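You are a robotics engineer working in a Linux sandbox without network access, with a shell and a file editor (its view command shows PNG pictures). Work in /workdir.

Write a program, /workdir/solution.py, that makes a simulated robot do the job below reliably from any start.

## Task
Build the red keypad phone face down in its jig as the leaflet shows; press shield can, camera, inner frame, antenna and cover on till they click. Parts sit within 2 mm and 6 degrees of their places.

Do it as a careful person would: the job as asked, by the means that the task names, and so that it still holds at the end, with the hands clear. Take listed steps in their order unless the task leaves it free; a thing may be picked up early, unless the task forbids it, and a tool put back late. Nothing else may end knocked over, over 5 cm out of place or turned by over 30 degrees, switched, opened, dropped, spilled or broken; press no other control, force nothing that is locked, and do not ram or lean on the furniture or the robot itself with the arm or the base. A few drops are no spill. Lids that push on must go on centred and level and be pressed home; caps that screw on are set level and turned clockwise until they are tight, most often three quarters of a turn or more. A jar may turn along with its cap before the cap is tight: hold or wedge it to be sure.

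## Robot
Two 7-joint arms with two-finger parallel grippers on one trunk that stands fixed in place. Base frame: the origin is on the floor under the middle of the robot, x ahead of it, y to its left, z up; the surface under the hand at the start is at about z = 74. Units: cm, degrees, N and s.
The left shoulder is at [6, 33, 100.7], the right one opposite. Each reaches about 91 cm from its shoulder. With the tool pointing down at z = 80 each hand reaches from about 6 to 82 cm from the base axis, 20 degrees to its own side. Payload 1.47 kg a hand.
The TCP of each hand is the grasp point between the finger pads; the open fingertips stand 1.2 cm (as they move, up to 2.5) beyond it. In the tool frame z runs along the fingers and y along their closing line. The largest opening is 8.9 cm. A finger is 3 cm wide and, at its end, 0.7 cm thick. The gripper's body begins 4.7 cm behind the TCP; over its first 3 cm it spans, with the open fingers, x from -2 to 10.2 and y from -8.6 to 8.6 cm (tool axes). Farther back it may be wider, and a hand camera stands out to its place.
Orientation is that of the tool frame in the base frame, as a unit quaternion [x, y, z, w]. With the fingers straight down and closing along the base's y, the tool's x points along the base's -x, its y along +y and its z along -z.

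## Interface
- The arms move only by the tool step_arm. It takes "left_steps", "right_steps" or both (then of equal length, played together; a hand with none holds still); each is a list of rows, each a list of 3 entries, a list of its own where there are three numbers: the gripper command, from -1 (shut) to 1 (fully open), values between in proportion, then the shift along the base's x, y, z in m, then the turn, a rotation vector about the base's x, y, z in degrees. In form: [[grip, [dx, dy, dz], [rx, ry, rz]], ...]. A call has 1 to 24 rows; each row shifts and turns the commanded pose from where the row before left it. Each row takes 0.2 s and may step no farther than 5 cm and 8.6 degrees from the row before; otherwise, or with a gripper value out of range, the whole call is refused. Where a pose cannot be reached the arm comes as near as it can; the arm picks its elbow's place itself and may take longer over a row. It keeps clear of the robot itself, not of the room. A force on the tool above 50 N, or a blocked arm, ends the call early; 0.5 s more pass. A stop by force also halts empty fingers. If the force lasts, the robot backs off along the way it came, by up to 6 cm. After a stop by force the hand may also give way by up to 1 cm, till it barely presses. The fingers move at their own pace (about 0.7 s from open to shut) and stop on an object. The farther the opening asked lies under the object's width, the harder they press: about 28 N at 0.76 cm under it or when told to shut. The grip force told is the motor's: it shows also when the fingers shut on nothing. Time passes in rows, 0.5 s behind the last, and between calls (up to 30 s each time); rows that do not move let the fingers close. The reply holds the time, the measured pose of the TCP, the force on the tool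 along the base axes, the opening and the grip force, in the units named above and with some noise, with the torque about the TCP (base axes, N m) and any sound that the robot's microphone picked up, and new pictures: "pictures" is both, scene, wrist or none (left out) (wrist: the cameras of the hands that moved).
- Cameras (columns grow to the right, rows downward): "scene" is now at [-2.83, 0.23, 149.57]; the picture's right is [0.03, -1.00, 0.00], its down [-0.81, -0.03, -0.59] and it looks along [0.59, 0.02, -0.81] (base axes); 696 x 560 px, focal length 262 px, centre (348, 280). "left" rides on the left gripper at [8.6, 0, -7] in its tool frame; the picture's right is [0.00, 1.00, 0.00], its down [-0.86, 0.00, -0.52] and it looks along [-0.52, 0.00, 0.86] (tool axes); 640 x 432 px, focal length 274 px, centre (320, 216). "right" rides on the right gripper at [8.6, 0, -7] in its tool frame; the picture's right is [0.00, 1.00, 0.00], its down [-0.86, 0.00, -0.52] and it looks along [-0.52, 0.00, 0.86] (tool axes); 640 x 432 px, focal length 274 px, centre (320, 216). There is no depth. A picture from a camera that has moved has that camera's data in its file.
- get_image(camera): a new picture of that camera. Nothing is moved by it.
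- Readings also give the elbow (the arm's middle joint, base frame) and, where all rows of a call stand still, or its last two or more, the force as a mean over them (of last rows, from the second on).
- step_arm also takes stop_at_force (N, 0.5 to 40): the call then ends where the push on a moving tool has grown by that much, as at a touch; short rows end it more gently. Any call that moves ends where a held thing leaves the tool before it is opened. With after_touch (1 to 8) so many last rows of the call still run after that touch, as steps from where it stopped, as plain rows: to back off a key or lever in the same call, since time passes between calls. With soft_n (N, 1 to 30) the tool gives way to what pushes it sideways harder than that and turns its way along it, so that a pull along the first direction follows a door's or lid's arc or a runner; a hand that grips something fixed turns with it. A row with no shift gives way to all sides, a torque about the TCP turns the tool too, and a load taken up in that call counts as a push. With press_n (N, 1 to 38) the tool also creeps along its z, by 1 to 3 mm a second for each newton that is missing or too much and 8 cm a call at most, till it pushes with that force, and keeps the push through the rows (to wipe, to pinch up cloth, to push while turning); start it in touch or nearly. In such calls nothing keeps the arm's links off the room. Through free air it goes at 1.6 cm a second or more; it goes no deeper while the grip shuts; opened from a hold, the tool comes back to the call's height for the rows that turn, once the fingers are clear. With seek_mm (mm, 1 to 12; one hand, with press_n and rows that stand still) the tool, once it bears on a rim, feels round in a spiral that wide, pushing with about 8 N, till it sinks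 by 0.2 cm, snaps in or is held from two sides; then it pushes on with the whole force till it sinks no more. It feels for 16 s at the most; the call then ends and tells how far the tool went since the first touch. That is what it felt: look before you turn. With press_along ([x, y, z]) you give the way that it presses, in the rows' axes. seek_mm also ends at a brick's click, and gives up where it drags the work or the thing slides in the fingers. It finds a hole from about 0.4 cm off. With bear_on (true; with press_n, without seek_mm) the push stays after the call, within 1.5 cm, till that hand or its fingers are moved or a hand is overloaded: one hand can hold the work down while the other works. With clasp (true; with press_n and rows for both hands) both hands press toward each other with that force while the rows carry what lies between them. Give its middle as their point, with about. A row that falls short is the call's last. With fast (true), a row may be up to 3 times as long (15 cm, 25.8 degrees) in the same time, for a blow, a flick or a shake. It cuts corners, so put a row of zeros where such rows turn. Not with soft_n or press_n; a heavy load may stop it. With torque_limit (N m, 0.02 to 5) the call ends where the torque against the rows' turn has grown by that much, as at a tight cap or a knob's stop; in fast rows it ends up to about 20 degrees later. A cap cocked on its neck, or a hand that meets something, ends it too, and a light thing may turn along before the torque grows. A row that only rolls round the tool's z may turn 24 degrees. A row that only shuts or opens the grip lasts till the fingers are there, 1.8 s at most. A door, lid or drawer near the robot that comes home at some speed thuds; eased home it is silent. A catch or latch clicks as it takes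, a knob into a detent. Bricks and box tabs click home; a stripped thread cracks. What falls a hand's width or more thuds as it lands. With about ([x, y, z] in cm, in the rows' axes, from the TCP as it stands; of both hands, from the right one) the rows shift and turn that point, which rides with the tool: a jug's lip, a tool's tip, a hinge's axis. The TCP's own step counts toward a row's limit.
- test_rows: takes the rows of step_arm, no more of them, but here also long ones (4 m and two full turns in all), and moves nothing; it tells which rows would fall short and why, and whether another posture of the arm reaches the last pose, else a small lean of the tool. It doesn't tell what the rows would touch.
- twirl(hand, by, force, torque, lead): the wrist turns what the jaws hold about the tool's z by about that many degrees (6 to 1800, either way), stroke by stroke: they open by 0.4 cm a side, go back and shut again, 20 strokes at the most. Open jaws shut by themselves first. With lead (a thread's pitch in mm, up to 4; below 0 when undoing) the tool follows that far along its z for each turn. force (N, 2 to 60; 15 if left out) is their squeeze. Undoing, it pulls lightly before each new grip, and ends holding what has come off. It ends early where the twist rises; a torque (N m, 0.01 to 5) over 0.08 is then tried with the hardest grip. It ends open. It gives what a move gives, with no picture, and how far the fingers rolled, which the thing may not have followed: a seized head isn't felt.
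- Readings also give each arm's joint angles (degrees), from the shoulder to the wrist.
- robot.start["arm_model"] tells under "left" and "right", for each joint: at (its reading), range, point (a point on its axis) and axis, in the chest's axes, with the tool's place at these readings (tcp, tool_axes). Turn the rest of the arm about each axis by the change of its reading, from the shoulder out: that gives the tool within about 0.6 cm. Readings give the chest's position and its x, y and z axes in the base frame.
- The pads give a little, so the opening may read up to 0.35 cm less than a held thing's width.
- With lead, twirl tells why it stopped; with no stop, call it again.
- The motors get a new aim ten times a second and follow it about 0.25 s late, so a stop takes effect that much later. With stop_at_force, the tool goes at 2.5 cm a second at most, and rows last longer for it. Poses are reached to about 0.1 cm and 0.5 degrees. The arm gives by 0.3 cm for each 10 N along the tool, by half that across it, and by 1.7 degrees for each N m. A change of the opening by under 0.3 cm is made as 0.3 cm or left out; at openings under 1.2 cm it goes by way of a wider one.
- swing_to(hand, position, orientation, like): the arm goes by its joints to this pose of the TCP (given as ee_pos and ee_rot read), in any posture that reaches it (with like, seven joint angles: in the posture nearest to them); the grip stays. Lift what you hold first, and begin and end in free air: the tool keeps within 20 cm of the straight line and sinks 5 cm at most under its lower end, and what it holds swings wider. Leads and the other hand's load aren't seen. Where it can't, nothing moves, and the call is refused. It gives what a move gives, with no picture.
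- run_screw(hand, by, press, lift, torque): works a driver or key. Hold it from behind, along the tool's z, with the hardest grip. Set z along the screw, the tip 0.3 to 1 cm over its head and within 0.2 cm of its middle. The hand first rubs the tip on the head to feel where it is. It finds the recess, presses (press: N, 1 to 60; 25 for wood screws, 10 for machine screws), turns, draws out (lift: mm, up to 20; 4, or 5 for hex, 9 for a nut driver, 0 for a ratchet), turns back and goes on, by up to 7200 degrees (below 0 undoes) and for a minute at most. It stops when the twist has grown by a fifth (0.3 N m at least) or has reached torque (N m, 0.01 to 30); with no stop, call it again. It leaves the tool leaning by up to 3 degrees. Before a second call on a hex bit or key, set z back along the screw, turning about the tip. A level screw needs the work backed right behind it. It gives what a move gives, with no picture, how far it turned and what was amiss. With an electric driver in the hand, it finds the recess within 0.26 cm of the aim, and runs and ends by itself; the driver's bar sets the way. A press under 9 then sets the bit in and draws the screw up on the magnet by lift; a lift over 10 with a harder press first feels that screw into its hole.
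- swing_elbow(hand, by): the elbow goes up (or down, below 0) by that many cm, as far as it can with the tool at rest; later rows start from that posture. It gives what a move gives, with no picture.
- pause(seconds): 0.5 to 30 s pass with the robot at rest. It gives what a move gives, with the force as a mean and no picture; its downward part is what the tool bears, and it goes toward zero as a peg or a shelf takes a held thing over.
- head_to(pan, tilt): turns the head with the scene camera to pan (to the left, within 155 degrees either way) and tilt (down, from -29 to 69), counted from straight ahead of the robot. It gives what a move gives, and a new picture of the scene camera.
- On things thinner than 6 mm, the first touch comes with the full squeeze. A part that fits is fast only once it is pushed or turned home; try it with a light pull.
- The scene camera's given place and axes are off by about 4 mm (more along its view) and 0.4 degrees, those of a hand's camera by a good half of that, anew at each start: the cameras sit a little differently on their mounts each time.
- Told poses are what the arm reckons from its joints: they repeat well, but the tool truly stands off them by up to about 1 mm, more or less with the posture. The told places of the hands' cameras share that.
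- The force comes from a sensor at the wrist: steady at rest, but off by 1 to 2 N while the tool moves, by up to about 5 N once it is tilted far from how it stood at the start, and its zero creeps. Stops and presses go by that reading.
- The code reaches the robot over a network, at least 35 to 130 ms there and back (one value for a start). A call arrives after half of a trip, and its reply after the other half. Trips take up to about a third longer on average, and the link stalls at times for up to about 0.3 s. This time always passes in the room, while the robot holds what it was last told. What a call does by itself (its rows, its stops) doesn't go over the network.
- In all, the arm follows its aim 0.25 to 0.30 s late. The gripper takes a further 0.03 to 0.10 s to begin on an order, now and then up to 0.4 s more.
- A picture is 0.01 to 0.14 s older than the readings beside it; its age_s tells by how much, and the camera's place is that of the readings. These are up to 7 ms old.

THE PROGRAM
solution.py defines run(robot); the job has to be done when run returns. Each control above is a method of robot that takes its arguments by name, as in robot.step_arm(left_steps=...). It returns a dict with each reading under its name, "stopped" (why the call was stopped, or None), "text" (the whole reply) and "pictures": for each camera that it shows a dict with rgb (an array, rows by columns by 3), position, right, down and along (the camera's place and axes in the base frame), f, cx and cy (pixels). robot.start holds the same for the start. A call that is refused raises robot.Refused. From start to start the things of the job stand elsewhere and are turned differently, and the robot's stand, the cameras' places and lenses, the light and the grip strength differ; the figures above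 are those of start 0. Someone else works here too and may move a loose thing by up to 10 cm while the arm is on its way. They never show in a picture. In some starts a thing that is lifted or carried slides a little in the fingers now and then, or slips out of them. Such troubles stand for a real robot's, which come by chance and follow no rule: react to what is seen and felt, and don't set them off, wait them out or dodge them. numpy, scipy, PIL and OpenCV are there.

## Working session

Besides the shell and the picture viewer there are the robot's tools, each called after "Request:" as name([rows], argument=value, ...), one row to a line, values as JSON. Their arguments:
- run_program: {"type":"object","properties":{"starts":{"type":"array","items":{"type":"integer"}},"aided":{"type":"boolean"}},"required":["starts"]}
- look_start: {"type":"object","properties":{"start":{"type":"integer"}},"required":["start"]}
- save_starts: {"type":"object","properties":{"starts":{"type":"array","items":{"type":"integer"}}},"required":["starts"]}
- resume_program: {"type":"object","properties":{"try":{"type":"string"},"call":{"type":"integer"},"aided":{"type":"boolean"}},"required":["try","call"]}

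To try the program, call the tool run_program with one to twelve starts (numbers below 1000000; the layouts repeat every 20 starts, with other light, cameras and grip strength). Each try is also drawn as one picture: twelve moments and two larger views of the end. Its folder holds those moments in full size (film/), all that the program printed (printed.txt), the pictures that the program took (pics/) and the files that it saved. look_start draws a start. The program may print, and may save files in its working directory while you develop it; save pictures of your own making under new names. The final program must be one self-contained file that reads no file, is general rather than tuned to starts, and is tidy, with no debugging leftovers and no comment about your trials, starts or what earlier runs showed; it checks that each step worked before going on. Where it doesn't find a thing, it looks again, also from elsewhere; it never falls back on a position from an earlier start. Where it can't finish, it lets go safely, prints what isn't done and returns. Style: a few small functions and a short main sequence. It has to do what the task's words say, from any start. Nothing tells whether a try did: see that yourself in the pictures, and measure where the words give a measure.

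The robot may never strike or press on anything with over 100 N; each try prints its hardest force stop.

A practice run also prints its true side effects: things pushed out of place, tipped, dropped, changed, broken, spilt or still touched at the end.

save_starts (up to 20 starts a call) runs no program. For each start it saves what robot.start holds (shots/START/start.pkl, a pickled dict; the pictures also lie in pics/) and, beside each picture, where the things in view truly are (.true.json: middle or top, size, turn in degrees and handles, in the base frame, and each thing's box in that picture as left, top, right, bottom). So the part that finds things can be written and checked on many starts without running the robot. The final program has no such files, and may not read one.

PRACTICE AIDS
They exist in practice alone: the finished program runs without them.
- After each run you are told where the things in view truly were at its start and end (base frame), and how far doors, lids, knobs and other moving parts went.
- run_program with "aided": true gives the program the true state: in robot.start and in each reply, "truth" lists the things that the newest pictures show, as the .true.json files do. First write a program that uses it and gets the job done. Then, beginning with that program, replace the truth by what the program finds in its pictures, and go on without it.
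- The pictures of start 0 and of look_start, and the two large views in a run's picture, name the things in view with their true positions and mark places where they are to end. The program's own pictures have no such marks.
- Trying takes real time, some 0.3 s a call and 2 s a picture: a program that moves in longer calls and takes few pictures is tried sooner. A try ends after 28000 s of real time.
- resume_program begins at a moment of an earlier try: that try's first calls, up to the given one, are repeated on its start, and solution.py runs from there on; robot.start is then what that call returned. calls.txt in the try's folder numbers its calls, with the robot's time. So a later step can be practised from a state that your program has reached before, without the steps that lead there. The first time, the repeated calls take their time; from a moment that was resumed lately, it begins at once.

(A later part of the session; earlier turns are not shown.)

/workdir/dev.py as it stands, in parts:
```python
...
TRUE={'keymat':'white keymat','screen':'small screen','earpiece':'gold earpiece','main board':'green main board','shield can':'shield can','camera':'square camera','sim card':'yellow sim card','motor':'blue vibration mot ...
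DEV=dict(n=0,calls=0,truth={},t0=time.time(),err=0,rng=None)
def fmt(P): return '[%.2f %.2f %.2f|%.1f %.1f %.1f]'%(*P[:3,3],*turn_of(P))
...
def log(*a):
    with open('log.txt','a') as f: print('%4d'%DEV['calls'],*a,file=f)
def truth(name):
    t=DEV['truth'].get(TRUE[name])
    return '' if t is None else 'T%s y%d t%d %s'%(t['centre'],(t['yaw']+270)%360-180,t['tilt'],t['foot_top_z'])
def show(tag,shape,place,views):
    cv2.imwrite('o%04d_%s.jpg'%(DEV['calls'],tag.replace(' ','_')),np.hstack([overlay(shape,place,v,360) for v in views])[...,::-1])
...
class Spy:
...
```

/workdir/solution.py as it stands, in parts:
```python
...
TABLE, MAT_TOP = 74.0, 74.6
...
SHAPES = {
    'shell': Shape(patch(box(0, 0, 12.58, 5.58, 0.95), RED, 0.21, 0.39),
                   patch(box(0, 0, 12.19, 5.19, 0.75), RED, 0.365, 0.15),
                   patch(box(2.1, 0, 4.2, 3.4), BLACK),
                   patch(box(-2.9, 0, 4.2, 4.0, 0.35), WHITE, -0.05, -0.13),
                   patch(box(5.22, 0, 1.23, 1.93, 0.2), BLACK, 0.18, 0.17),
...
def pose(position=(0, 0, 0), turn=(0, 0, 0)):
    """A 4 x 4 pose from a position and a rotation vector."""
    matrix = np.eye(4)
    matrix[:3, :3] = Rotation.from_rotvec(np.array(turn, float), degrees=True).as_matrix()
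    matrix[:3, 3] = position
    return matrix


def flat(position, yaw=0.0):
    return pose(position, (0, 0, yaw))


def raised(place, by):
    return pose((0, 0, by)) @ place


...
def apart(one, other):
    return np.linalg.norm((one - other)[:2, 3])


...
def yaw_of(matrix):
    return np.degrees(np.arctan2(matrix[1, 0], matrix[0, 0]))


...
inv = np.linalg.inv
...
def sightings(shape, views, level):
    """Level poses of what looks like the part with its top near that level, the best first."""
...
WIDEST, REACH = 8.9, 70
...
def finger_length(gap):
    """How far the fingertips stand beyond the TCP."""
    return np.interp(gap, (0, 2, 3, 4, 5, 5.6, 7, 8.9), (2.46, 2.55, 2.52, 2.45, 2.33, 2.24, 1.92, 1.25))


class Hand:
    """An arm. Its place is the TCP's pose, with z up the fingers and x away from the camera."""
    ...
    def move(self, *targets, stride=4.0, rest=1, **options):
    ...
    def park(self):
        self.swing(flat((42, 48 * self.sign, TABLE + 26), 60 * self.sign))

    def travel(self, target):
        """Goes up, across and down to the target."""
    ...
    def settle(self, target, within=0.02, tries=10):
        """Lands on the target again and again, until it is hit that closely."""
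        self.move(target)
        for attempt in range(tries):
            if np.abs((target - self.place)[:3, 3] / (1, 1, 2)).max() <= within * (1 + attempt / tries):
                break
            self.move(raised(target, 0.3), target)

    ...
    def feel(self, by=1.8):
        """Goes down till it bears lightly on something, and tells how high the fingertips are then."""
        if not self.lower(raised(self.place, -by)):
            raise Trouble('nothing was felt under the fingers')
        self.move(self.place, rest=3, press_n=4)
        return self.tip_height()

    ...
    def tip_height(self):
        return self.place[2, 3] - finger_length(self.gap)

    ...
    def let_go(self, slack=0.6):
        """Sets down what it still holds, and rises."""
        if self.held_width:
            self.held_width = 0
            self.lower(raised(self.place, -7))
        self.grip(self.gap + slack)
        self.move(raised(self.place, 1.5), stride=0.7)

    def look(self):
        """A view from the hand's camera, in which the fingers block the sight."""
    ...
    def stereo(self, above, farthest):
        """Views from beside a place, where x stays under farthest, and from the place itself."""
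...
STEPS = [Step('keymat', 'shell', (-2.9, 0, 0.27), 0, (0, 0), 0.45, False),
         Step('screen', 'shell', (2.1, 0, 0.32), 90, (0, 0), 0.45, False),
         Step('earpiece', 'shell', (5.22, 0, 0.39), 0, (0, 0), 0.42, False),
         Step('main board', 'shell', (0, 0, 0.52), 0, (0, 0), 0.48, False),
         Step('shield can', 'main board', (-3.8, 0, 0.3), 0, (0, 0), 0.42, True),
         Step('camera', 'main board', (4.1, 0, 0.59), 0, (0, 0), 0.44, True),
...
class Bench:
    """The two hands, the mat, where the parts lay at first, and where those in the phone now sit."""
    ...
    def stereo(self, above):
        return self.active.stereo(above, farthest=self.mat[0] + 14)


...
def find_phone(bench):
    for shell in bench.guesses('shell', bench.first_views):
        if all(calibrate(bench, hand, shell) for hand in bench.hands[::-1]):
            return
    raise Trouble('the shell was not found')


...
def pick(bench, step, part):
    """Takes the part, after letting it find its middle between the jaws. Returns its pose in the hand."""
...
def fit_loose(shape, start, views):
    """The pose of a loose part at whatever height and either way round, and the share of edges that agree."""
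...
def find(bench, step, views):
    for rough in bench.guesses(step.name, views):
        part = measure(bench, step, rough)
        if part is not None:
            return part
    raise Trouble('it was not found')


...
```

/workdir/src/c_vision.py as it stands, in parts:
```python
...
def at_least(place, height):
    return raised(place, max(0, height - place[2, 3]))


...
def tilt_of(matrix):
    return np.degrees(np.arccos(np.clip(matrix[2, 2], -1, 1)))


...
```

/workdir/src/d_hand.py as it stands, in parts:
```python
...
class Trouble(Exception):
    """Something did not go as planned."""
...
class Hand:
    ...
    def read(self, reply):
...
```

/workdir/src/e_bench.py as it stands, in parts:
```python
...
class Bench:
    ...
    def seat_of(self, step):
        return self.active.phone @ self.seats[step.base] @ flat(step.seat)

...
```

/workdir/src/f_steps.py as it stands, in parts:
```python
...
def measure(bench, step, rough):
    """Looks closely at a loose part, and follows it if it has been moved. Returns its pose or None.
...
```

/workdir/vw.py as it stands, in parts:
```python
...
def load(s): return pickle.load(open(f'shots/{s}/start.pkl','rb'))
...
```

```bash
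cd /workdir && cat src/f_steps.py
```

```text
# ---------------------------------------------------------------- picking a part up


def width_of(step):
    return SHAPES[step.name].size[0 if step.turn else 1]


def grasp_for(bench, step, part):
    """One of the part's poses that look the same and the hand's pose in its frame: those that suit the wrist."""
    hand, seat = bench.active, bench.seat_of(step)
    height = finger_length(width_of(step)) - step.depth
    ways = [(part @ flat((0, 0, 0), turn), flat((*step.offset, height), step.turn + flip))
            for turn in range(0, 360, SHAPES[step.name].symmetry or 10) for flip in (0, 180)]
    return min(ways, key=lambda way: 1.1 * hand.strain(way[0] @ way[1]) + hand.strain(seat @ way[1]))


def squeeze(hand, narrowest, widest):
    """Shuts the jaws on a thing of a width between these, and lifts it."""
    hand.grip(narrowest - 0.8)
    log('gap', hand.gap, narrowest)  #dev
    if not narrowest - 0.3 < hand.gap < widest + 0.3:
        raise Trouble('the fingers missed it')
    hand.held_width = narrowest
    hand.move(raised(hand.place, 1.5), stride=0.8)


def pick(bench, step, part):
    """Takes the part, after letting it find its middle between the jaws. Returns its pose in the hand."""
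    hand, width = bench.active, width_of(step)
    part, grasp = grasp_for(bench, step, part)
    hand.opening = width + 0.7
    hand.travel(raised(part @ grasp, 1.5))
    if hand.lower(part @ grasp):
        log('   TOUCHED', fmt(inv(part @ grasp) @ hand.place))  #dev
        hand.settle(at_least(part @ grasp, hand.place[2, 3] + 0.08), within=0.03, tries=3)
    else:
        hand.settle(part @ grasp, within=0.03, tries=5)
    held = inv(hand.place) @ part
    for opening in (0.1, -0.8, 0.35):
        hand.grip(width + opening)
    squeeze(hand, width, width)
    return held


def way_off_mat(phone, place):
    """How far a place lies beyond the mat's nearest edge, and the yaw that points out over that edge."""
    at = (inv(phone) @ place)[:2, 3] - MAT_MIDDLE
    axis = np.argmax(np.abs(at) - MAT_SIZE / 2)
    return abs(at[axis]) - MAT_SIZE[axis] / 2, yaw_of(phone) + 90 * axis + 180 * (at[axis] < 0)


def is_over_jig(phone, place):
    return (np.abs(inv(phone) @ place)[:2, 3] < (7.5, 4)).all()


def stand_up(hand, camera, on_mat):
    """Takes the camera with a corner of the fingers and sets it down at a free spot, which it returns.
    One that lies on the mat is tipped back onto its base on the way."""
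    middle = flat(apply(camera, np.array([0, 0, -0.15])))
    yaw = np.degrees(np.arctan2(camera[1, 2], camera[0, 2])) if on_mat else way_off_mat(hand.phone, camera)[1]
    grasp = middle @ flat((0, 0, finger_length(1.2) - 0.3), yaw + 180) @ pose((-0.8, 0, 0))
    tip_it = on_mat and (inv(hand.phone) @ camera)[0, 3] < 5
    if not tip_it:
        grasp = min(grasp, grasp @ flat((0, 0, 0), 180), key=hand.strain)
    hand.opening = 2.6
    hand.travel(raised(grasp, 2))
    if hand.lower(grasp):
        hand.move(raised(hand.place, 0.08))
    held = inv(hand.place) @ middle
    squeeze(hand, 0.85, 1.7)
    spot = flat((*(hand.phone @ flat(FREE_SPOT))[:2, 3], MAT_TOP + 0.6))
    turn = flat((0, 0, 0), 90 * hand.sign) @ pose(turn=(0, 62, 0)) if tip_it else np.eye(4)
    hand.travel(pose(spot[:3, 3] + (0, 0, 1.5) - apply(turn, held[:3, 3])) @ turn)
    log('   tipped', tip_it, fmt(hand.place))  #dev
    hand.let_go(slack=1.2)
    return spot


def fit_loose(shape, start, views):
    """The pose of a loose part at whatever height and either way round, and the share of edges that agree."""
    tilt, yaw = 4 * (shape.size.max() > 8), 5 * bool(shape.symmetry)

    def best(starts, span):
        return max((fit(shape, start, views, (0.5, 0.5, 0.5, tilt, tilt, yaw), span=span)[:2] for start in starts),
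                   key=lambda result: result[1])

    place = best([raised(start, z) for z in (-0.4, 0.3)], 10)[0]
    return best([place @ flat((0, 0, 0), turn) for turn in (0, 180)[:1 + (shape.symmetry == 360)]], 2)


def measure(bench, step, rough):
    """Looks closely at a loose part, and follows it if it has been moved. Returns its pose or None.
    A camera that has tumbled, or lies at the mat's edge, is first stood up."""
    shape = SHAPES[step.name]
    for _ in range(6):
        hand = bench.hand_for(rough, bench.seat_of(step))
        above = raised(np.matmul(*grasp_for(bench, step, rough)), 3)
        views = bench.stereo(flat(above[:3, 3]) if step.name == 'camera' else above)
        near = [place for place in bench.candidates(step.name, views) if apart(place, rough) < 14]
        start = next((place for place in near if apart(place, rough) < 2), rough)
        if step.name == 'camera' and not is_over_jig(hand.phone, start):
            on_mat = way_off_mat(hand.phone, start)[0] < -1.8
            start, share = fit_block(shape, start, views, on_mat)
            log('block', fmt(start), 'tilt %d' % tilt_of(start), '%.2f' % share, truth(step.name)); show('block', shape, start, views)  #dev
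            if share > 0.5 and (tilt_of(start) > 10 or not on_mat):
                rough = stand_up(hand, start, on_mat)
                continue
        part, share = fit_loose(shape, start, views)
        log('found', hand.side, fmt(part), '%.2f' % share, truth(step.name)); show('found ' + step.name, shape, part, views)  #dev
        if share > 0.55:
            return part
        if not near or apart(near[0], rough) < 2:
            break
        log('   MOVED', fmt(rough), fmt(near[0]))  #dev
        rough = near[0]
    return None


def find(bench, step, views):
    for rough in bench.guesses(step.name, views):
        part = measure(bench, step, rough)
        if part is not None:
            return part
    raise Trouble('it was not found')


# ---------------------------------------------------------------- putting it in

RIM = 0.22    # the height of the ribs round a seat


def measure_base(bench, step, views):
    """Measures what the part goes onto again, if the views show enough of it."""
    hand, names = bench.active, list(bench.seats)
    above = [(SHAPES[name], hand.phone @ bench.seats[name]) for name in names[names.index(step.base) + 1:]]
    views = [view.behind(above) for view in views]
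    base, share, _ = fit(SHAPES[step.base], hand.phone @ bench.seats[step.base], views, (0.2, 0.2, 0, 0, 0, 1), span=4)
    log('  base', fmt(inv(hand.phone @ bench.seats[step.base]) @ base), '%.2f' % share)  #dev
    if share < 0.6: show('base ' + step.name, SHAPES[step.base], base, views)  #dev
    if share > 0.55:
        hand.phone = base @ inv(bench.seats[step.base])


def aim(bench, step, held):
    """Measures part and seat in the same pictures. Returns the hand's pose that brings them together."""
    shape = SHAPES[step.name]
    views = bench.stereo(raised(bench.seat_of(step) @ inv(held), 2.6))
    tilt = 2 if shape.size.max() > 4 else 0.7
    spread = (0.15, 0.15, 0.015, tilt, tilt, 1 * bool(shape.symmetry))
    seen, share, _ = fit(shape, held, [views[-1].from_hand()], spread, span=6)
    log('held', fmt(inv(held) @ seen), '%.2f' % share); show('held ' + step.name, shape, seen, [view.from_hand() for view in views])  #dev
    if share > 0.45:
        held = seen
    measure_base(bench, step, [view.behind([(shape, view.hand @ held)]) for view in views])
    return bench.seat_of(step) @ ERR(step) @ inv(held)


def put(hand, step, target):
    """Lowers the part till it or the fingers touch, and lets go.
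    The narrow motor would topple off its socket's rim, so it is felt in while it is held."""
    hand.settle(raised(target, 1.1))
    hand.held_width = 0
    hand.feel()
    height = hand.place[2, 3] - target[2, 3]
    log('down', '%.2f' % height, (hand.place - target)[:2, 3])  #dev
    if step.name == 'motor' and height > 0.13:
        hand.move(hand.place, rest=3, press_n=8, seek_mm=3)
        log('SEEK', (hand.place - target)[:3, 3])  #dev
    elif height > 0.18:
        hand.settle(raised(target, height + 0.06))
    else:
        hand.move(raised(hand.place, 0.03))
    hand.let_go(slack=0.4)


def inspect(bench, step):
    """The part's pose in the frame of its seat. It may lie level or hang on the seat's rim by any side."""
    shape, seat = SHAPES[step.name], bench.seat_of(step)
    views = bench.stereo(raised(seat, 5))
    pitch, roll = np.degrees(RIM / shape.size)
    starts = [raised(seat, 0.03), raised(seat, RIM)]
    starts += [seat @ pose((0, 0, RIM / 2 + shape.low[2]), turn) @ pose((0, 0, -shape.low[2]))
               for turn in ((roll, 0, 0), (-roll, 0, 0), (0, pitch, 0), (0, -pitch, 0))]
    spread = (0.3, 0.3, 0.12, max(2, roll / 4), max(2, pitch / 4), 4 * bool(shape.symmetry))
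    part, share, _ = max((fit(shape, start, views, spread, span=8) for start in starts),
                         key=lambda result: result[1] - 0.004 * tilt_of(result[0]))
    show('seat ' + step.name, shape, part, views)  #dev
    if step.name not in ('inner frame', 'cover'):
        measure_base(bench, step, [view.behind([(shape, part)]) for view in views])
    log('LOOK', fmt(inv(bench.seat_of(step)) @ part), '%.2f' % share, truth(step.name))  #dev
    if share < 0.45:
        raise Trouble('it was not seen in its place')
    return inv(bench.seat_of(step)) @ part


def touch_top(bench, step, off, spot=(0, 0)):
    """Sets the shut fingertips on the part, and tells how far it stands above its seat there."""
    hand, seat, crest = bench.active, bench.seat_of(step), SHAPES[step.name].crest
    hand.opening = 0
    top = flat(apply(seat @ off, np.r_[spot, crest]) + (0, 0, finger_length(0)))
    hand.move(raised(hand.place, 1), raised(top, 2), raised(top, 0.6), rest=2)
    return hand.feel() - crest - seat[2, 3]


def stroke(bench, step, off, in_vain):
    """Draws the part with the fingertips to its seat and on towards where it dips in.
    After strokes that were in vain it is drawn by its high end, and then also in other directions."""
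    hand, shape = bench.active, SHAPES[step.name]
    rise = off[2, :2] * shape.size
    if in_vain and np.linalg.norm(rise) > 0.1:
        touch_top(bench, step, off, np.maximum(shape.size / 2 + 0.3 - FINGERTIPS, 0) * rise / np.linalg.norm(rise))
    way = -(apply(off, np.array([0, 0, shape.low[2]]))[:2] + 0.5 * rise)
    way = flat((0, 0, 0), (0, 0, 90, -90, 180)[in_vain % 5])[:3, :2] @ way * (1 + 0.25 / np.linalg.norm(way))
    hand.move(pose(way) @ hand.place @ flat((0, 0, 0), -yaw_of(off)), stride=0.05, rest=2, press_n=4)
    log('STROKE', in_vain, way[:2], '%.2f' % (hand.tip_height() - shape.crest - bench.seat_of(step)[2, 3]))  #dev


def press_home(hand):
    """Presses straight down, harder and harder, and tells whether the part was heard to click and to stay."""
    heard = ''
    for force in (10, 20, 28, 35):
        if 'snap' not in heard:
            heard += hand.press(force)
            log('press', force, '%.2f' % hand.tip_height())  #dev
    heard += hand.press(4)
    return heard.rfind('snap') > heard.rfind('pop')
```

```bash
cd /workdir && cat src/g_main.py build.py dev.py res.py mkres.py; ls
```

```text
def seat(bench, step):
    """Strokes the part until it looks and feels seated, and presses it on if it has to click."""
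    hand, before, in_vain = bench.active, None, 0
    for strokes in range(10):
        off = inspect(bench, step)
        height = touch_top(bench, step, off)
        log('FEEL %.2f' % height)  #dev
        if height < -0.15:
            raise Trouble('it was not felt in its place')
        play = (0.18 if step.clicks else 0.06) + min(0.01 * strokes, 0.02)
        done = height < play and apart(off, np.eye(4)) < 0.25
        if done and step.clicks:
            done = press_home(hand) or (strokes > 0 and height < 0.05)
            height = hand.tip_height() - SHAPES[step.name].crest - bench.seat_of(step)[2, 3]
            log('after %.2f' % height)  #dev
        if not done:
            in_vain = in_vain + 1 if before is not None and apart(off, before) < 0.12 else 0
            stroke(bench, step, off, in_vain)
        hand.move(raised(hand.place, 1.5), stride=0.7)
        if done:
            hand.phone = raised(hand.phone, np.clip(height / 2, -0.015, 0.015))
            return
        before = off
    raise Trouble('it did not go into its seat')


def lies_at_seat(bench, step, part):
    off = inv(bench.seat_of(step)) @ grasp_for(bench, step, part)[0]
    return np.linalg.norm(off[:2, 3]) < 0.4 and abs(yaw_of(off)) < 8


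def install(bench, step):
    """Fetches a part and seats it. After a mishap it looks for the part again, first under the hand."""
    views = bench.first_views
    for attempt in range(4):
        try:
            part = find(bench, step, views)
            if attempt > 1 or not lies_at_seat(bench, step, part):
                put(bench.active, step, aim(bench, step, pick(bench, step, part)))
            seat(bench, step)
            bench.seats[step.name] = bench.seats[step.base] @ flat(step.seat)
            return
        except Trouble as trouble:
            print(f'{step.name}: {trouble}')
            log('TROUBLE', trouble)  #dev
            bench.active.let_go()
            views = bench.stereo(flat((*bench.active.place[:2, 3], TABLE + 9)))
    raise Trouble('it could not be put in')


def run(robot):
    robot = Spy(robot)  #dev
    hands, to_do = (Hand(robot, 'left'), Hand(robot, 'right')), list(STEPS)
    try:
        for hand in hands:
            hand.park()
        bench = Bench(robot, hands)
        find_phone(bench)
        while to_do:
            log('=====', to_do[0].name, round(time.time() - DEV['t0']))  #dev
            install(bench, to_do[0])
            to_do.pop(0)
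        print('The phone is built.')
    except (Trouble, robot.Refused) as trouble:
        print(f'Stopped at the {to_do[0].name}: {trouble}. Not put in:', ', '.join(step.name for step in to_do))
    for hand in hands:
        hand.let_go()
        hand.park()
import sys,glob,re
src=''.join(open(f).read() for f in sorted(glob.glob('/workdir/src/[a-%s]_*.py'%(sys.argv[1]))))
if len(sys.argv)>2:
    d=open('/workdir/dv.py').read(); src+='\n'+d[d.index('def overlay'):d.index('def grid')]
    for f in sys.argv[2:]: src+=open(f).read()
else:
    src=''.join(l for l in src.splitlines(True) if not l.rstrip().endswith('#dev')).replace(' @ ERR(step)','')
open('/workdir/solution.py','w').write(src)


import time
np.set_printoptions(precision=2,suppress=True,linewidth=200)
TRUE={'keymat':'white keymat','screen':'small screen','earpiece':'gold earpiece','main board':'green main board','shield can':'shield can','camera':'square camera','sim card':'yellow sim card','motor':'blue vibration motor','inner frame':'grey inner frame','antenna':'orange antenna','loudspeaker':'round loudspeaker','battery':'white battery pack','cover':'red battery cover','shell':'red face shell'}
DEV=dict(n=0,calls=0,truth={},t0=time.time(),err=0,rng=None)
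def fmt(P): return '[%.2f %.2f %.2f|%.1f %.1f %.1f]'%(*P[:3,3],*turn_of(P))
def notes(r): return [l[:70] for l in r['text'].split('\n') if l.startswith(('heard','stopped'))] or ''
def log(*a):
    with open('log.txt','a') as f: print('%4d'%DEV['calls'],*a,file=f)
def truth(name):
    t=DEV['truth'].get(TRUE[name])
    return '' if t is None else 'T%s y%d t%d %s'%(t['centre'],(t['yaw']+270)%360-180,t['tilt'],t['foot_top_z'])
def show(tag,shape,place,views):
    cv2.imwrite('o%04d_%s.jpg'%(DEV['calls'],tag.replace(' ','_')),np.hstack([overlay(shape,place,v,360) for v in views])[...,::-1])
def ERR(step):
    e=DEV['err']
    if not e: return np.eye(4)
    E=flat((*DEV['rng'].uniform(-e,e,2),0)); log('err',fmt(E)); return E
class Spy:
    def __init__(self,robot):
        self.robot=robot; self.start=robot.start; self.Refused=robot.Refused
        DEV['rng']=np.random.default_rng(int(abs(robot.start['left_ee_pos'][0]*1000)))
    def __getattr__(self,name):
        def call(**k):
            r=getattr(self.robot,name)(**k); DEV['calls']+=1
            if r.get('truth') and r.get('pictures'): DEV['truth']={t['name']:t for t in r['truth']}
            if 'heard' in r['text']: log('   heard',notes(r))
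            return r
        return call

import re
def restore(robot,run,upto,side):
    def parse(s):
        v=[float(x) for x in re.findall(r'-?\d+\.\d+',s)]; return pose(v[:3],v[3:6])
    hands=(Hand(robot,'left'),Hand(robot,'right')); b=Bench.__new__(Bench); b.hands=hands
    for h in hands:
        l=CAL[run][h.side].split('['); h.phone=parse(l[1]); h.mount=parse(l[2]); h.opening=h.gap
    b.active=hands[side=='right']; b.mat=hands[0].phone[:3,3]-(4,0,0); b.seats={'shell':np.eye(4)}; b.first_places={}; b.first_views=[]
    for s in STEPS:
        if s.name==upto: return b,s
        b.seats[s.name]=b.seats[s.base]@flat(s.seat)
import glob,sys,os
CAL={f.split('/')[1]:{s:[l.strip() for l in open(f) if ' cal '+s in l][-1] for s in('left','right')} for f in glob.glob('runs/%s/log.txt'%sys.argv[1])}
open('cal_tmp.py','w').write('\nCAL=%r\n'%CAL); os.system('python build.py g dev.py res.py cal_tmp.py '+sys.argv[2])
build.py
cal0.py
cal1.py
cal_l.npy
cal_r.npy
cal_tmp.py
d2.pkl
dev.py
dv.py
exp1.py
exp10.py
exp11.py
exp12.py
exp2.py
exp3.py
exp4.py
exp5.py
exp6.py
exp7.py
exp8.py
exp9.py
exp_tmp.py
expc.py
expd.py
ld.py
lg.py
lib0.py
lk.py
mkres.py
mo.py
og.py
og2.py
pics
poses2.pkl
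ref.py
ref2.py
ref3.py
res.py
runs
shots
sm.py
solution.py
src
src_old014
src_old016
start0
t1.py
t10.py
t11.py
t2.py
t3.py
t4.py
t5.py
t6.py
t7.py
t8.py
t9.py
tb.py
truth.py
v
vw.py
```

```bash
cd /workdir && cat lg.py mo.py ld.py exp9.py; ls runs | tail -40; python lg.py '029_start63' . 1 | head -70
```

```text
import sys,re,glob
pat=sys.argv[2] if len(sys.argv)>2 else '.'
for f in sorted(glob.glob('/workdir/runs/%s/log.txt'%sys.argv[1])):
    print('#',f.split('/')[-2])
    for l in open(f):
        if re.search(pat,l):
            l=re.sub(r'\s+',' ',l.strip()).replace('[ ','[').replace(' ]',']').replace(', ',' '); l=re.sub(r'(?<![\d.])0\.(?=\d)','.',l); l=l.replace('-.00','0').replace('.00','0').replace('-.0 ','0 ').replace('|.0 .0 ','|')
            print(l[:150] if len(sys.argv)>3 or '=====' in l else l.split(' ',1)[1][:150])
import sys,glob,cv2,numpy as np
fs=[f for p in sys.argv[2:] for f in sorted(glob.glob('/workdir/runs/'+p))]; n=int(sys.argv[1]); ims=[]
for f in fs:
    im=cv2.imread(f); im=cv2.resize(im,(int(im.shape[1]*300/im.shape[0]),300),interpolation=cv2.INTER_AREA); im=im[:,:600]; im=np.pad(im,((0,0),(0,600-im.shape[1]),(0,0)))
    cv2.putText(im,f.split('start')[1][:40],(3,14),0,.5,(0,255,255),1); ims.append(im)
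ims+=[np.zeros_like(ims[0])]*(-len(ims)%n)
cv2.imwrite('/workdir/v/a.png',np.vstack([np.hstack(ims[i:i+n]) for i in range(0,len(ims),n)])); print(len(fs))
import glob,json,pickle,copy
for f in sorted(glob.glob('/workdir/src/[abcd]_*.py')): exec(compile(open(f).read(),f,'exec'))
d=open('/workdir/dv.py').read(); exec(d[d.index('np.set_print'):d.index('def tip')])
def fmt(P): return '%s turn %s'%(P[:3,3],turn_of(P).round(2))
CAM=np.eye(4); CAM[:3,3]=(-8.6,0,7); CAM[:3,:3]=np.c_[(0,1,0),(.857,0,.515),(.515,0,-.857)]
def picture(f):
    p=json.load(open(f)); p['rgb']=cv2.imread(f[:-5]+'.png')[...,::-1]; return p
def blinds(place,gap):
    tip, half = finger_length(gap), gap / 2
    b = [(place, np.array([-3, -9, 4.5]), np.array([3, 9, 20]))]
    for side in (place, place @ flat((0, 0, 0), 180)):
        b += [(side, np.array([-1.6, half - 0.1, -tip - 0.1]), np.array([1.6, half + 0.9, 3])),
                   (side, np.array([-1.6, half, 1.5 - tip]), np.array([1.6, half + 1.6, 6])),
                   (side, np.array([-1.8, half - 1, 4 - tip]), np.array([1.8, 9, 6]))]
    return b
def view(f,gap=8.9,mount=np.eye(4)):
    v=View(picture(f),mount); v.hand=v.told@inv(CAM); v.blinds=blinds(v.hand,gap); v.file=f; return v
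def files(run,side): return [f for f in sorted(glob.glob(f'/workdir/runs/{run}/pics/*_{side}.json')) if not f.split('/')[-1].startswith('000')]

def probe(bench,base,x,y,z,yaw=0,force=None):
    hand=bench.active; hand.opening=0
    S=hand.phone@bench.seats[base]; top=S@flat((x,y,z+finger_length(0)),yaw)
    hand.move(raised(hand.place,1),raised(top,2),raised(top,.6),rest=2)
    h=hand.feel()-S[2,3]-z; s=''
    if force:
        r=hand.move(hand.place,rest=5,press_n=force); s='at %d N %.2f'%(force,hand.tip_height()-S[2,3]-z)
    log('PROBE',x,y,z,'%.2f'%h,s); hand.move(raised(hand.place,1.5),stride=.7)
def alltruth():
    for k,t in DEV['truth'].items(): log('   T',k,t['centre'],t.get('yaw'),t.get('tilt'),t.get('foot_top_z'))
def run(robot):
    robot=Spy(robot); bench,step=restore(robot,'016_start49','battery','right'); hand=bench.active
    views=bench.stereo(raised(hand.phone,7)); alltruth()
    measure_base(bench,step,views)
    pr=((0,0,0),(0,1.7,0),(0,-1.7,0),(-4.4,.4,0.45),(5.36,-.36,.46,90))
    for a in pr: probe(bench,'inner frame',*a)
    for a in ((0,0,0,0,28),(0,1.7,0,0,28),(0,-1.7,0,0,28),(-4.4,.4,0.45,0,28),(0,0,0,0,35)):
        probe(bench,'inner frame',*a)
    views=bench.stereo(raised(hand.phone,7)); alltruth()
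    measure_base(bench,step,views)
    for a in pr: probe(bench,'inner frame',*a)
013_start9
014_start21
014_start22
014_start32
014_start38
015_start20
015_start27
015_start28
015_start34
015_start36
016_start40
016_start45
016_start49
016_start51
016_start54
016_start58
017_start54
018_start49
019_start49
020_start49
021_start49
022_start49
023_start49
024_start49
025_start49
026_start49
027_start58
028_start58
029_start61
029_start62
029_start63
029_start64
029_start66
029_start67
029_start68
029_start70
029_start72
029_start73
029_start75
029_start79
# 029_start63
29 cal right [44.05 4.02 75.37|.0] .84 [-.22 -.08 -.26|-.3 0 -.1]
29 cal right [44.05 4.02 75.37|.0] .84 [-.22 -.08 -.26|-.3 0 -.1]
29 cal right [44.05 4.02 75.37|.0] .84 [-.22 -.08 -.26|-.3 0 -.1]
29 cal right [44.05 4.02 75.37|.0] .84 [-.22 -.08 -.26|-.3 0 -.1]
45 cal left [43.90 3.98 75.29|-.0] .80 [.16 -.27 .17|-.3 -.2 -.1]
45 cal left [43.90 3.98 75.29|-.1] .80 [.16 -.28 .17|-.3 -.2 -.1]
45 cal left [43.90 3.98 75.29|-.1] .80 [.16 -.28 .17|-.3 -.2 -.1]
45 cal left [43.90 3.98 75.29|-.1] .80 [.16 -.28 .17|-.3 -.2 -.1]
45 ===== keymat 190
49 found left [32.86 -6.48 75.71|-.0] .94
58 gap 4.49 4.48
62 TROUBLE it slipped out of the fingers
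72 found left [40.98 5.14 75.92|-15.7] .36
88 found left [40.99 5.16 75.94|-15.9] .37
108 found left [40.98 5.15 75.91|-16.0] .37
108 TROUBLE it was not found
118 found left [40.94 5.16 75.98|-15.6] .37
134 found left [40.97 5.16 75.96|-15.7] .38
154 found left [40.98 5.15 75.92|-16.7] .39
154 TROUBLE it was not found
164 found left [40.97 5.15 75.97|-16.6] .37
180 found left [40.99 5.13 75.93|-15.5] .38
200 found left [40.96 5.15 75.94|-15.4] .38
200 TROUBLE it was not found
```

```bash
cd /workdir && for s in 66 67 68; do echo == $s; python lg.py "029_start$s" . 1 | grep -B12 -A28 -m1 TROUBLE; done
```

```text
== 66
45 ===== keymat 180
51 found right [32.90 -11.52 75.72|.1] .94
59 gap 4.48 4.48
64 held [.01 .02 0|0 .0 -.1] .99
64 base [-.02 .01 0|-.0] .83
69 down .54 [-.02 .06]
80 base [0 .01 0|.1] .89
80 LOOK [0 -.01 .01|.2 0 -.0] .94
83 FEEL -.01
84 ===== screen 317
90 found left [30.88 17.53 75.59|-.1] .95
102 gap 4.6 4.6
104 TROUBLE it slipped out of the fingers
136 TROUBLE it was not found
174 found right [38.05 7.85 75.19|-3.7] .47
174 TROUBLE it was not found
184 found right [38.03 7.87 75.20|-3.4] .45
212 TROUBLE it was not found
== 67
319 base [-.07 -.08 0|.2] .76
330 down .28 [.06 .01]
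347 base [-.02 -.03 0|-.2] .75
347 LOOK [.01 0 .11|3.2 .8 .2] .68
350 FEEL .09
351 press 10 76.79
352 heard ['heard: snap']
352 press 20 76.66
353 after -.01
354 ===== sim card 1132
360 found right [34.49 -14.95 75.42|.1] .93
369 gap 2.49 2.5
371 TROUBLE it slipped out of the fingers
381 found right [47.44 -1.90 74.67|-31.0] 10
383 TOUCHED [-.02 -.01 .92|-.1 .2 .2]
388 gap 1.71 2.5
388 TROUBLE the fingers missed it
398 found right [47.45 -1.88 74.66|-31.0] 10
400 TOUCHED [.05 .03 .91|0 .0 .3]
407 gap 1.68 2.5
407 TROUBLE the fingers missed it
417 found right [47.43 -1.89 74.69|-31.3] .98
419 TOUCHED [-.06 .06 .91|-.3 -.2 -.1]
426 gap 1.65 2.5
426 TROUBLE the fingers missed it
== 68
107 ===== screen 445
111 found right [36.09 12.53 75.59|-.0] .98
118 gap 4.6 4.6
123 held [.08 .03 .01|.1 0 .2] .97
123 base [.01 .02 0|-.0] .89
126 down .34 [.02 -0.]
134 base [0 0 0|.0] .90
134 LOOK [.02 .01 .02|.2 -.1 -.7] .94
137 FEEL 0
138 ===== earpiece 573
142 found right [47.15 -24.46 75.55|-.1] .88
150 gap 1.6 1.59
152 TROUBLE it slipped out of the fingers
162 found right [48.03 -22.45 74.90|-.4] 10
164 TOUCHED [.01 -.01 .82|0 .1 .2]
169 gap .76 1.59
169 TROUBLE the fingers missed it
179 found right [48.03 -22.45 74.92|-.3] 10
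181 TOUCHED [0 .03 .81|.1 -.2 -.0]
186 gap .72 1.59
186 TROUBLE the fingers missed it
196 found right [48.04 -22.43 74.89|-.7] .95
198 TOUCHED [0 -.01 .83|.0 0 -.1]
203 gap .8 1.59
203 TROUBLE the fingers missed it
```

```bash
cd /workdir && grep -c 'slipped' runs/01[3-6]*/log.txt runs/029*/log.txt | grep -v ':0'; cp solution.py good_dev029.py; cp -r src src_old029
cat > expA.py <<'EOF'

def try_pinch(bench,step,spot,force,under,turn=0,lift=0.0):
    hand=bench.active; shape=SHAPES[step.name]
    hand.opening=WIDEST
    views=bench.stereo(flat((*spot[:2,3],TABLE+7)))
    start=flat((*spot[:2,3],MAT_TOP-shape.low[2]),yaw_of(spot))
    near=[p for p in sightings(shape,views,start[2,3]) if apart(p,spot)<4]
    part,share=fit_loose(shape,near[0] if near else start,views); log('lies',fmt(part),'%.2f'%share,truth(step.name)); show('lies',shape,part,views)
    width=shape.size[0 if (step.turn+turn)%180 else 1]
    grasp=min((flat((*part[:2,3],MAT_TOP+finger_length(width+.7)),yaw_of(part)+step.turn+turn+f) for f in (0,180)),key=hand.strain)
    hand.opening=width+.7; hand.travel(raised(grasp,1.5)); hand.settle(raised(grasp,.6)); h=hand.feel()
    if lift: hand.move(raised(hand.place,lift))
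    log('felt %.2f tip %.2f'%(h,hand.tip_height()))
    hand.opening=width-under
    r=hand.move(hand.place,rest=5,**(dict(press_n=force) if force else {}))
    log('PINCH',step.name,force,under,turn,lift,'gap',hand.gap,'w',width,'tip %.2f'%hand.tip_height(),r[hand.side+'_force'],r[hand.side+'_finger_force'])
    held=inv(hand.place)@part
    r=hand.move(raised(hand.place,2.5),stride=.8); v=hand.look(); log('  lifted gap',hand.gap,r['stopped'],truth(step.name)); show('lift',shape,hand.place@held,[v])
    ok=hand.gap>width-.3 and hand.gap>width-under+.08
    if ok:
        hand.move(hand.place@pose((0,3,0)),hand.place); log('  carried gap',hand.gap)
        hand.held_width=.1
    hand.let_go(); return part,held,ok
def run(robot):
    robot=Spy(robot); hands=(Hand(robot,'left'),Hand(robot,'right'))
    for hand in hands: hand.park()
    bench=Bench(robot,hands); find_phone(bench)
    S={s.name:s for s in STEPS}
    for name,k,tests in (('sim card',0,((0,.8,0,.03),(4,.8),(4,.3),(15,.8),(15,.3),(4,.8,90),(30,.3,90))),('earpiece',1,((0,.8,0,.08),(0,.8,90,.08))),('shield can',2,((0,.8,0,.08),))):
        step=S[name]; log('=====',name)
        try:
            part=find(bench,step,bench.first_views); hand=bench.active
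            held=pick(bench,step,part)
            spot=flat((*(hand.phone@flat(((-13,0,0),(-9.5,0,0),(-17,0,0))[k]))[:2,3],MAT_TOP+1.5))
            hand.travel(spot@inv(held)); hand.let_go()
            for t in tests: spot=try_pinch(bench,step,spot,*t)[0]
        except Trouble as e: log('TROUBLE',e); bench.active.let_go()
EOF
python build.py g dev.py expA.py; python - <<'EOF'
import json,glob
f=sorted(glob.glob('/workdir/shots/0/**/*.true.json',recursive=True))[0]
t=json.load(open(f))
for x in (t if isinstance(t,list) else t.get('things',t)): print({k:v for k,v in x.items() if k not in('box',)})
EOF
```

```text
runs/014_start21/log.txt:1
runs/014_start22/log.txt:1
runs/029_start63/log.txt:1
runs/029_start66/log.txt:1
runs/029_start67/log.txt:1
runs/029_start68/log.txt:1
{'name': 'gold earpiece', 'centre': [52.0, -24.5, 75.5], 'size': [1.6, 0.9, 0.4], 'yaw': -90.0, 'tilt': 0, 'foot_top_z': [75.3, 75.7]}
{'name': 'small screen', 'centre': [41.0, 12.5, 75.5], 'size': [3.8, 4.6, 0.3], 'yaw': -90.0, 'tilt': 0, 'foot_top_z': [75.3, 75.6]}
{'name': 'white keymat', 'centre': [43.0, -16.5, 75.5], 'size': [4.5, 4.6, 0.5], 'yaw': -90.0, 'tilt': 0, 'foot_top_z': [75.3, 75.8]}
{'name': 'green main board', 'centre': [54.5, 12.5, 75.5], 'size': [5.0, 12.0, 0.4], 'yaw': -90.0, 'tilt': 0, 'foot_top_z': [75.3, 75.7]}
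{'name': 'blue vibration motor', 'centre': [59.0, -24.5, 75.6], 'size': [0.7, 1.5, 0.7], 'yaw': -90.0, 'tilt': 0, 'foot_top_z': [75.3, 75.9]}
{'name': 'yellow sim card', 'centre': [44.5, -25.0, 75.3], 'size': [2.5, 1.5, 0.1], 'yaw': -90.0, 'tilt': 0, 'foot_top_z': [75.3, 75.4]}
{'name': 'round loudspeaker', 'centre': [52.0, -16.5, 75.5], 'size': [2.0, 2.0, 0.4], 'yaw': -90.0, 'tilt': 0, 'foot_top_z': [75.3, 75.7]}
{'name': 'white battery pack', 'centre': [41.0, 4.0, 75.5], 'size': [3.6, 5.2, 0.5], 'yaw': -90.0, 'tilt': 0, 'foot_top_z': [75.3, 75.8]}
{'name': 'shield can', 'centre': [59.0, -16.5, 75.2], 'size': [3.0, 2.2, 0.3], 'yaw': -90.0, 'tilt': 0, 'foot_top_z': [75.1, 75.4]}
{'name': 'square camera', 'centre': [66.5, -22.1, 74.8], 'size': [1.2, 1.2, 0.9], 'yaw': 137.0, 'tilt': 30, 'foot_top_z': [74.0, 75.6]}
{'name': 'grey inner frame', 'centre': [54.5, 4.0, 75.0], 'size': [5.1, 12.1, 0.8], 'yaw': -90.0, 'tilt': 0, 'foot_top_z': [74.6, 75.4]}
{'name': 'orange antenna', 'centre': [59.0, -32.0, 75.5], 'size': [2.6, 0.8, 0.5], 'yaw': -90.0, 'tilt': 0, 'foot_top_z': [75.3, 75.8]}
{'name': 'red battery cover', 'centre': [49.9, 25.2, 75.4], 'size': [5.6, 12.6, 1.5], 'yaw': 81.0, 'tilt': 0, 'foot_top_z': [74.6, 76.1]}
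{'name': 'blue job board', 'centre': [50.0, -6.0, 75.9], 'size': [68.0, 32.0, 3.8], 'yaw': -90.0, 'tilt': 0, 'foot_top_z': [74.0, 77.8]}
{'name': 'red face shell', 'centre': [54.0, -6.0, 75.9], 'size': [5.6, 12.6, 1.4], 'yaw': -90.0, 'tilt': 0, 'foot_top_z': [75.2, 76.6]}
```

Request:
run_program(starts=[0], aided=true)

```text
start 0: the program crashed; ended at 92 s after 45 calls; force stops 0; side effects: none; picture: runs/030_start0/film.png
truly, at the start (base frame, cm): gold earpiece middle [52.0, -24.5, 75.5], turned -90.0 degrees; small screen middle [41.0, 12.5, 75.5], turned -90.0 degrees; white keymat middle [43.0, -16.5, 75.5], turned -90.0 degrees; green main board middle [54.5, 12.5, 75.5], turned -90.0 degrees; blue vibration motor middle [59.0, -24.5, 75.6], turned -90.0 degrees; yellow sim card middle [44.5, -25.0, 75.3], turned -90.0 degrees; round loudspeaker middle [52.0, -16.5, 75.5], turned -90.0 degrees; white battery pack middle [41.0, 4.0, 75.5], turned -90.0 degrees; shield can middle [59.0, -16.5, 75.2], turned -90.0 degrees; square camera middle [66.5, -22.1, 74.8], turned 137.0 degrees; grey inner frame middle [54.5, 4.0, 75.0], turned -90.0 degrees; orange antenna middle [59.0, -32.0, 75.5], turned -90.0 degrees; red battery cover middle [49.9, 25.2, 75.4], turned 81.0 degrees; blue job board middle [50.0, -6.0, 75.9], turned -90.0 degrees; red face shell middle [54.0, -6.0, 75.9], turned -90.0 degrees
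truly, at the end (base frame, cm): small screen middle [41.0, 12.5, 75.5], turned -90.0 degrees; white keymat middle [43.0, -16.5, 75.5], turned -90.0 degrees; green main board middle [54.5, 12.5, 75.5], turned -90.0 degrees; blue vibration motor middle [59.0, -24.5, 75.6], turned -90.0 degrees; yellow sim card middle [44.5, -25.0, 75.3], turned -90.0 degrees; white battery pack middle [41.0, 4.0, 75.5], turned -90.0 degrees; shield can middle [59.0, -16.5, 75.2], turned -90.0 degrees; grey inner frame middle [54.5, 4.0, 75.0], turned -90.0 degrees; orange antenna middle [59.0, -32.0, 75.5], turned -90.0 degrees; red battery cover middle [49.9, 25.2, 75.4], turned 81.0 degrees; red face shell middle [54.0, -6.0, 75.9], turned -90.0 degrees; blue job board middle [50.0, -6.0, 75.9], turned -90.0 degrees; keypad phone leaflet middle [79.3, -5.4, 87.3], turned -91.0 degrees
Traceback (most recent call last):
  File "solution.py", line 1099, in run
    part=find(bench,step,bench.first_views); hand=bench.active
  File "solution.py", line 849, in find
    part = measure(bench, step, rough)
  File "solution.py", line 824, in measure
    hand = bench.hand_for(rough, bench.seat_of(step))
                                 ~~~~~~~~~~~~~^^^^^^
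  File "solution.py", line 661, in seat_of
    return self.active.phone @ self.seats[step.base] @ flat(step.seat)
                               ~~~~~~~~~~^^^^^^^^^^^
KeyError: 'main board'
```

```bash
cd /workdir && sed -i "s/    S={s.name:s for s in STEPS}/    S={s.name:s for s in STEPS}; bench.seats['main board']=flat((0,0,.52))/" expA.py && python build.py g dev.py expA.py; python lg.py '014_start2[12]' 'slipped|=====|found|gap' 1 | grep -B3 -A3 slipped
```

```text
470 ===== antenna 1457
476 found right [590 -26.89 75.73|.2] 10 T[59.1 -27.0 75.5] y0 t0 [75.3 75.8]
487 gap 2.61 2.58 [.02 .04 -2.23|.0 .1 -.1]
488 TROUBLE it slipped out of the fingers
493 found right [59.06 -26.90 75.71|.9] 10 T[59.1 -27.0 75.5] y1 t0 [75.3 75.8]
502 gap 2.61 2.58 [-.03 -.01 -2.18|.1 0 -.0]
536 ===== loudspeaker 1634
--
286 ===== camera 803
290 found right [33.79 -8.86 75.17|53.4] .75 T[33.7 -8.9 75.0] y53 t0 [74.6 75.5]
301 gap 1.16 1.185 [-.05 .01 -2.13|0 .1 -.2]
305 TROUBLE it slipped out of the fingers
326 found right [46.95 -24.40 75.06|-1.0] .45 T[53.1 -5.9 76.5] y90 t0 [76.0 76.9]
346 found right [47.09 -16.51 75.80|58.6] .39 T[53.1 -5.9 76.5] y90 t0 [76.0 76.9]
346 TROUBLE it was not found
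```

Request:
run_program(starts=[0], aided=true)

```text
start 0: the program ran to its end; ended at 454 s after 287 calls; force stops 1, the hardest at 50 N; side effects: none; picture: runs/031_start0/film.png
truly, at the start (base frame, cm): gold earpiece middle [52.0, -24.5, 75.5], turned -90.0 degrees; small screen middle [41.0, 12.5, 75.5], turned -90.0 degrees; white keymat middle [43.0, -16.5, 75.5], turned -90.0 degrees; green main board middle [54.5, 12.5, 75.5], turned -90.0 degrees; blue vibration motor middle [59.0, -24.5, 75.6], turned -90.0 degrees; yellow sim card middle [44.5, -25.0, 75.3], turned -90.0 degrees; round loudspeaker middle [52.0, -16.5, 75.5], turned -90.0 degrees; white battery pack middle [41.0, 4.0, 75.5], turned -90.0 degrees; shield can middle [59.0, -16.5, 75.2], turned -90.0 degrees; square camera middle [66.5, -22.1, 74.8], turned 137.0 degrees; grey inner frame middle [54.5, 4.0, 75.0], turned -90.0 degrees; orange antenna middle [59.0, -32.0, 75.5], turned -90.0 degrees; red battery cover middle [49.9, 25.2, 75.4], turned 81.0 degrees; blue job board middle [50.0, -6.0, 75.9], turned -90.0 degrees; red face shell middle [54.0, -6.0, 75.9], turned -90.0 degrees
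truly, at the end (base frame, cm): gold earpiece middle [44.7, -5.9, 74.9], turned -90.0 degrees; small screen middle [41.1, 12.5, 75.6], turned -90.0 degrees; white keymat middle [43.0, -16.5, 75.6], turned -90.0 degrees; green main board middle [54.5, 12.5, 75.5], turned -90.0 degrees; white battery pack middle [41.1, 4.0, 75.6], turned -90.0 degrees; shield can middle [37.1, -5.6, 74.9], turned -89.0 degrees; grey inner frame middle [54.5, 4.0, 75.0], turned -90.0 degrees; orange antenna middle [59.0, -32.0, 75.6], turned -90.0 degrees; red battery cover middle [50.0, 25.2, 75.4], turned 81.0 degrees; blue job board middle [50.0, -6.0, 76.0], turned -90.0 degrees; red face shell middle [54.0, -5.9, 75.9], turned -90.0 degrees; white usb lead middle [58.7, 55.3, 74.2]; white wide usb plug middle [56.6, 64.8, 74.4], turned 0.0 degrees; white small usb plug middle [60.8, 64.7, 74.4], turned 0.0 degrees; keypad phone leaflet middle [79.3, -5.4, 87.3], turned -91.0 degrees
```

```bash
cd /workdir && python lg.py '031*' . 1 | grep -v ' cal '
```

```text
# 031_start0
45 ===== sim card
51 found right [44.47 -24.92 75.42|.1] 10 T[44.5 -25.0 75.3] y0 t0 [75.3 75.4]
59 gap 2.5 2.5
68 lies [410 -5.87 74.72|.5] 10 T[41.1 -5.9 74.6] y0 t0 [74.6 74.7]
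78 felt 74.55 tip 74.55
79 STOPPED stopped in row 2 (right hand): the held thing left the tool; the commanded pose is now the measured one
79 PINCH sim card 0 .8 0 .03 gap 1.57 w 2.5 tip 74.65 [-.3 -.6 1.6] .3
81 lifted gap 1.57 None T[41.0 -5.9 74.6] y1 t0 [74.6 74.7]
87 lies [40.99 -5.87 74.72|.8] 10 T[41.0 -5.9 74.6] y1 t0 [74.6 74.7]
96 felt 74.54 tip 74.54
97 PINCH sim card 4 .8 0 .0 gap 1.63 w 2.5 tip 74.65 [-.5 .9 4.6] .1
99 lifted gap 1.63 None T[41.1 -6.0 74.6] y2 t0 [74.6 74.7]
105 lies [41.01 -5.92 74.71|2.0] 10 T[41.1 -6.0 74.6] y2 t0 [74.6 74.7]
111 felt 74.55 tip 74.55
112 PINCH sim card 4 .3 0 .0 gap 2.24 w 2.5 tip 74.64 [1.0 -2.3 2.6] .4
114 lifted gap 2.21 None T[41.1 -6.2 74.0] y2 t0 [74.0 74.1]
120 lies [41.07 -5.87 74.94|.1] .08 T[41.1 -6.2 74.0] y2 t0 [74.0 74.1]
134 felt 74.64 tip 74.64
135 PINCH sim card 15 .8 0 .0 gap 1.76 w 2.5 tip 74.64 [-3.8 -4.5 16.4] 1.9
137 lifted gap 1.66 None T[41.1 -6.2 74.0] y2 t0 [74.0 74.1]
143 lies [41.37 -5.93 74.34|.2] 0 T[41.1 -6.2 74.0] y2 t0 [74.0 74.1]
149 felt 74.65 tip 74.65
150 STOPPED stopped in row 5 (right hand): the held thing left the tool; the commanded pose is now the measured one
150 PINCH sim card 15 .3 0 .0 gap 2.18 w 2.5 tip 74.67 [-.4 -.5 1.3] .9
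152 lifted gap 2.18 None T[41.1 -6.2 74.0] y2 t0 [74.0 74.1]
158 lies [41.29 -6.39 74.08|179.8] .06 T[41.1 -6.2 74.0] y2 t0 [74.0 74.1]
172 felt 74.64 tip 74.64
173 PINCH sim card 4 .8 90 .0 gap .8 w 1.5 tip 74.67 [-.8 -.9 3.1] .5
175 lifted gap .77 None T[41.1 -6.2 74.0] y2 t0 [74.0 74.1]
181 lies [41.26 -6.39 74.55|0 0 -178.2] .02 T[41.1 -6.2 74.0] y2 t0 [74.0 74.1]
186 felt 74.69 tip 74.69
187 PINCH sim card 30 .3 90 .0 gap 1.31 w 1.5 tip 74.63 [-9.0 -9.2 30.4] 4.8
188 STOPPED stopped in row 3 (right hand): the held thing left the tool; the commanded pose is now the measured one
189 lifted gap 1.22 stopped in row 3 (right hand): the held thing left the tool; the commanded pose is now the measured one T[41.1 -6.2 74.0] y2 t0 [7
191 ===== earpiece
195 found right [52.04 -24.36 75.65|.2] .90 T[52.0 -24.5 75.5] y0 t0 [75.3 75.7]
203 gap 1.6 1.59
212 lies [44.50 -5.91 74.97|.2] .96 T[44.5 -6.0 74.9] y0 t0 [74.7 75.0]
222 felt 74.64 tip 74.64
223 PINCH earpiece 0 .8 0 .08 gap 1.6 w 1.59 tip 74.65 [.1 -.5 2.8] 27.8
225 lifted gap 1.6 None T[44.5 -5.9 77.2] y0 t1 [77.0 77.4]
226 carried gap 1.6
233 lies [44.51 -5.88 75.02|.1] .93 T[44.5 -5.9 74.9] y0 t0 [74.7 75.0]
240 felt 74.64 tip 74.65
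241 PINCH earpiece 0 .8 90 .08 gap .93 w .89 tip 74.65 [-.3 -.7 3.8] 27.9
243 lifted gap .93 None T[44.6 -5.9 77.3] y0 t1 [77.1 77.5]
244 carried gap .93
247 ===== shield can
251 found right [59.03 -16.35 75.38|.1] .87 T[59.0 -16.5 75.3] y0 t0 [75.1 75.4]
258 gap 3.01 3.0
267 lies [36.99 -5.82 74.92|.2] .90 T[37.0 -5.9 74.9] y0 t0 [74.7 75.0]
282 felt 74.67 tip 74.68
283 STOPPED stopped in row 1 (right hand): the force on the tool passed its limit at 50 N (the readings are from after the stop); the commanded pose i
283 PINCH shield can 0 .8 0 .08 gap 1.95 w 3.0 tip 74.95 [.1 -1.2 5.0] .3
285 lifted gap 2.24 None T[37.1 -5.6 74.9] y1 t0 [74.7 75.0]
```

```bash
cd /workdir && cat > expB.py <<'EOF'

import pickle
def pack(v): return dict(rgb=np.clip(v.rgb+.5,0,255).astype('u1'),told=v.told,camera=v.camera,focal=v.focal,centre=v.centre,blinds=v.blinds,hand=v.hand)
def run(robot):
    robot=Spy(robot); hands=(Hand(robot,'left'),Hand(robot,'right')); rng=DEV['rng']
    for hand in hands: hand.park()
    bench=Bench(robot,hands); find_phone(bench)
    pickle.dump(dict(views=[pack(v) for v in bench.first_views],first=bench.first_places,phone=[h.phone for h in hands]),open('first.pkl','wb'))
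    for step in STEPS:
        log('=====',step.name)
        try:
            part=measure(bench,step,bench.first_places[step.name]); hand=bench.active
            if part is None or tilt_of(part)>5: raise Trouble('skip')
            held=pick(bench,step,part)
            above=raised(bench.seat_of(step)@inv(held),2.6); side=above@pose((4.5,5*hand.sign,0)); level=max(TABLE+6.8,above[2,3])
            rows=hand.rows([at_least(hand.place,level),at_least(side,level),side,above,above,above],4.0)[:24]
            k=int(rng.integers(0,len(rows)-2)); hand.opening=hand.gap+.8; hand.held_width=0
            for r in rows[k:]: r[0]=2*hand.opening/WIDEST-1
            hand.read(robot.step_arm(**{hand.side+'_steps':rows[:k+3]}))
            at=hand.place; hand.move(raised(at,1.5))
            v1=bench.stereo(flat((*at[:2,3],TABLE+9))); t=DEV['truth'].get(TRUE[step.name])
            v2=bench.stereo(flat((*t['centre'][:2],t['centre'][2]+5.3))) if t else []
            t=DEV['truth'].get(TRUE[step.name])
            log('DROP',step.name,'%d/%d'%(k,len(rows)),'hand',at[:2,3],truth(step.name))
            pickle.dump(dict(name=step.name,at=at,v1=[pack(v) for v in v1],v2=[pack(v) for v in v2],truth=t,all=DEV['truth'],phone=hand.phone,side=hand.side),open('drop_%s.pkl'%step.name.replace(' ','_'),'wb'))
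        except (Trouble,KeyError) as e: log('TROUBLE',e); bench.active.let_go()
        bench.seats[step.name]=bench.seats[step.base]@flat(step.seat)
    for hand in hands: hand.park()
EOF
python build.py g dev.py expB.py
```

```text
(no output)
```

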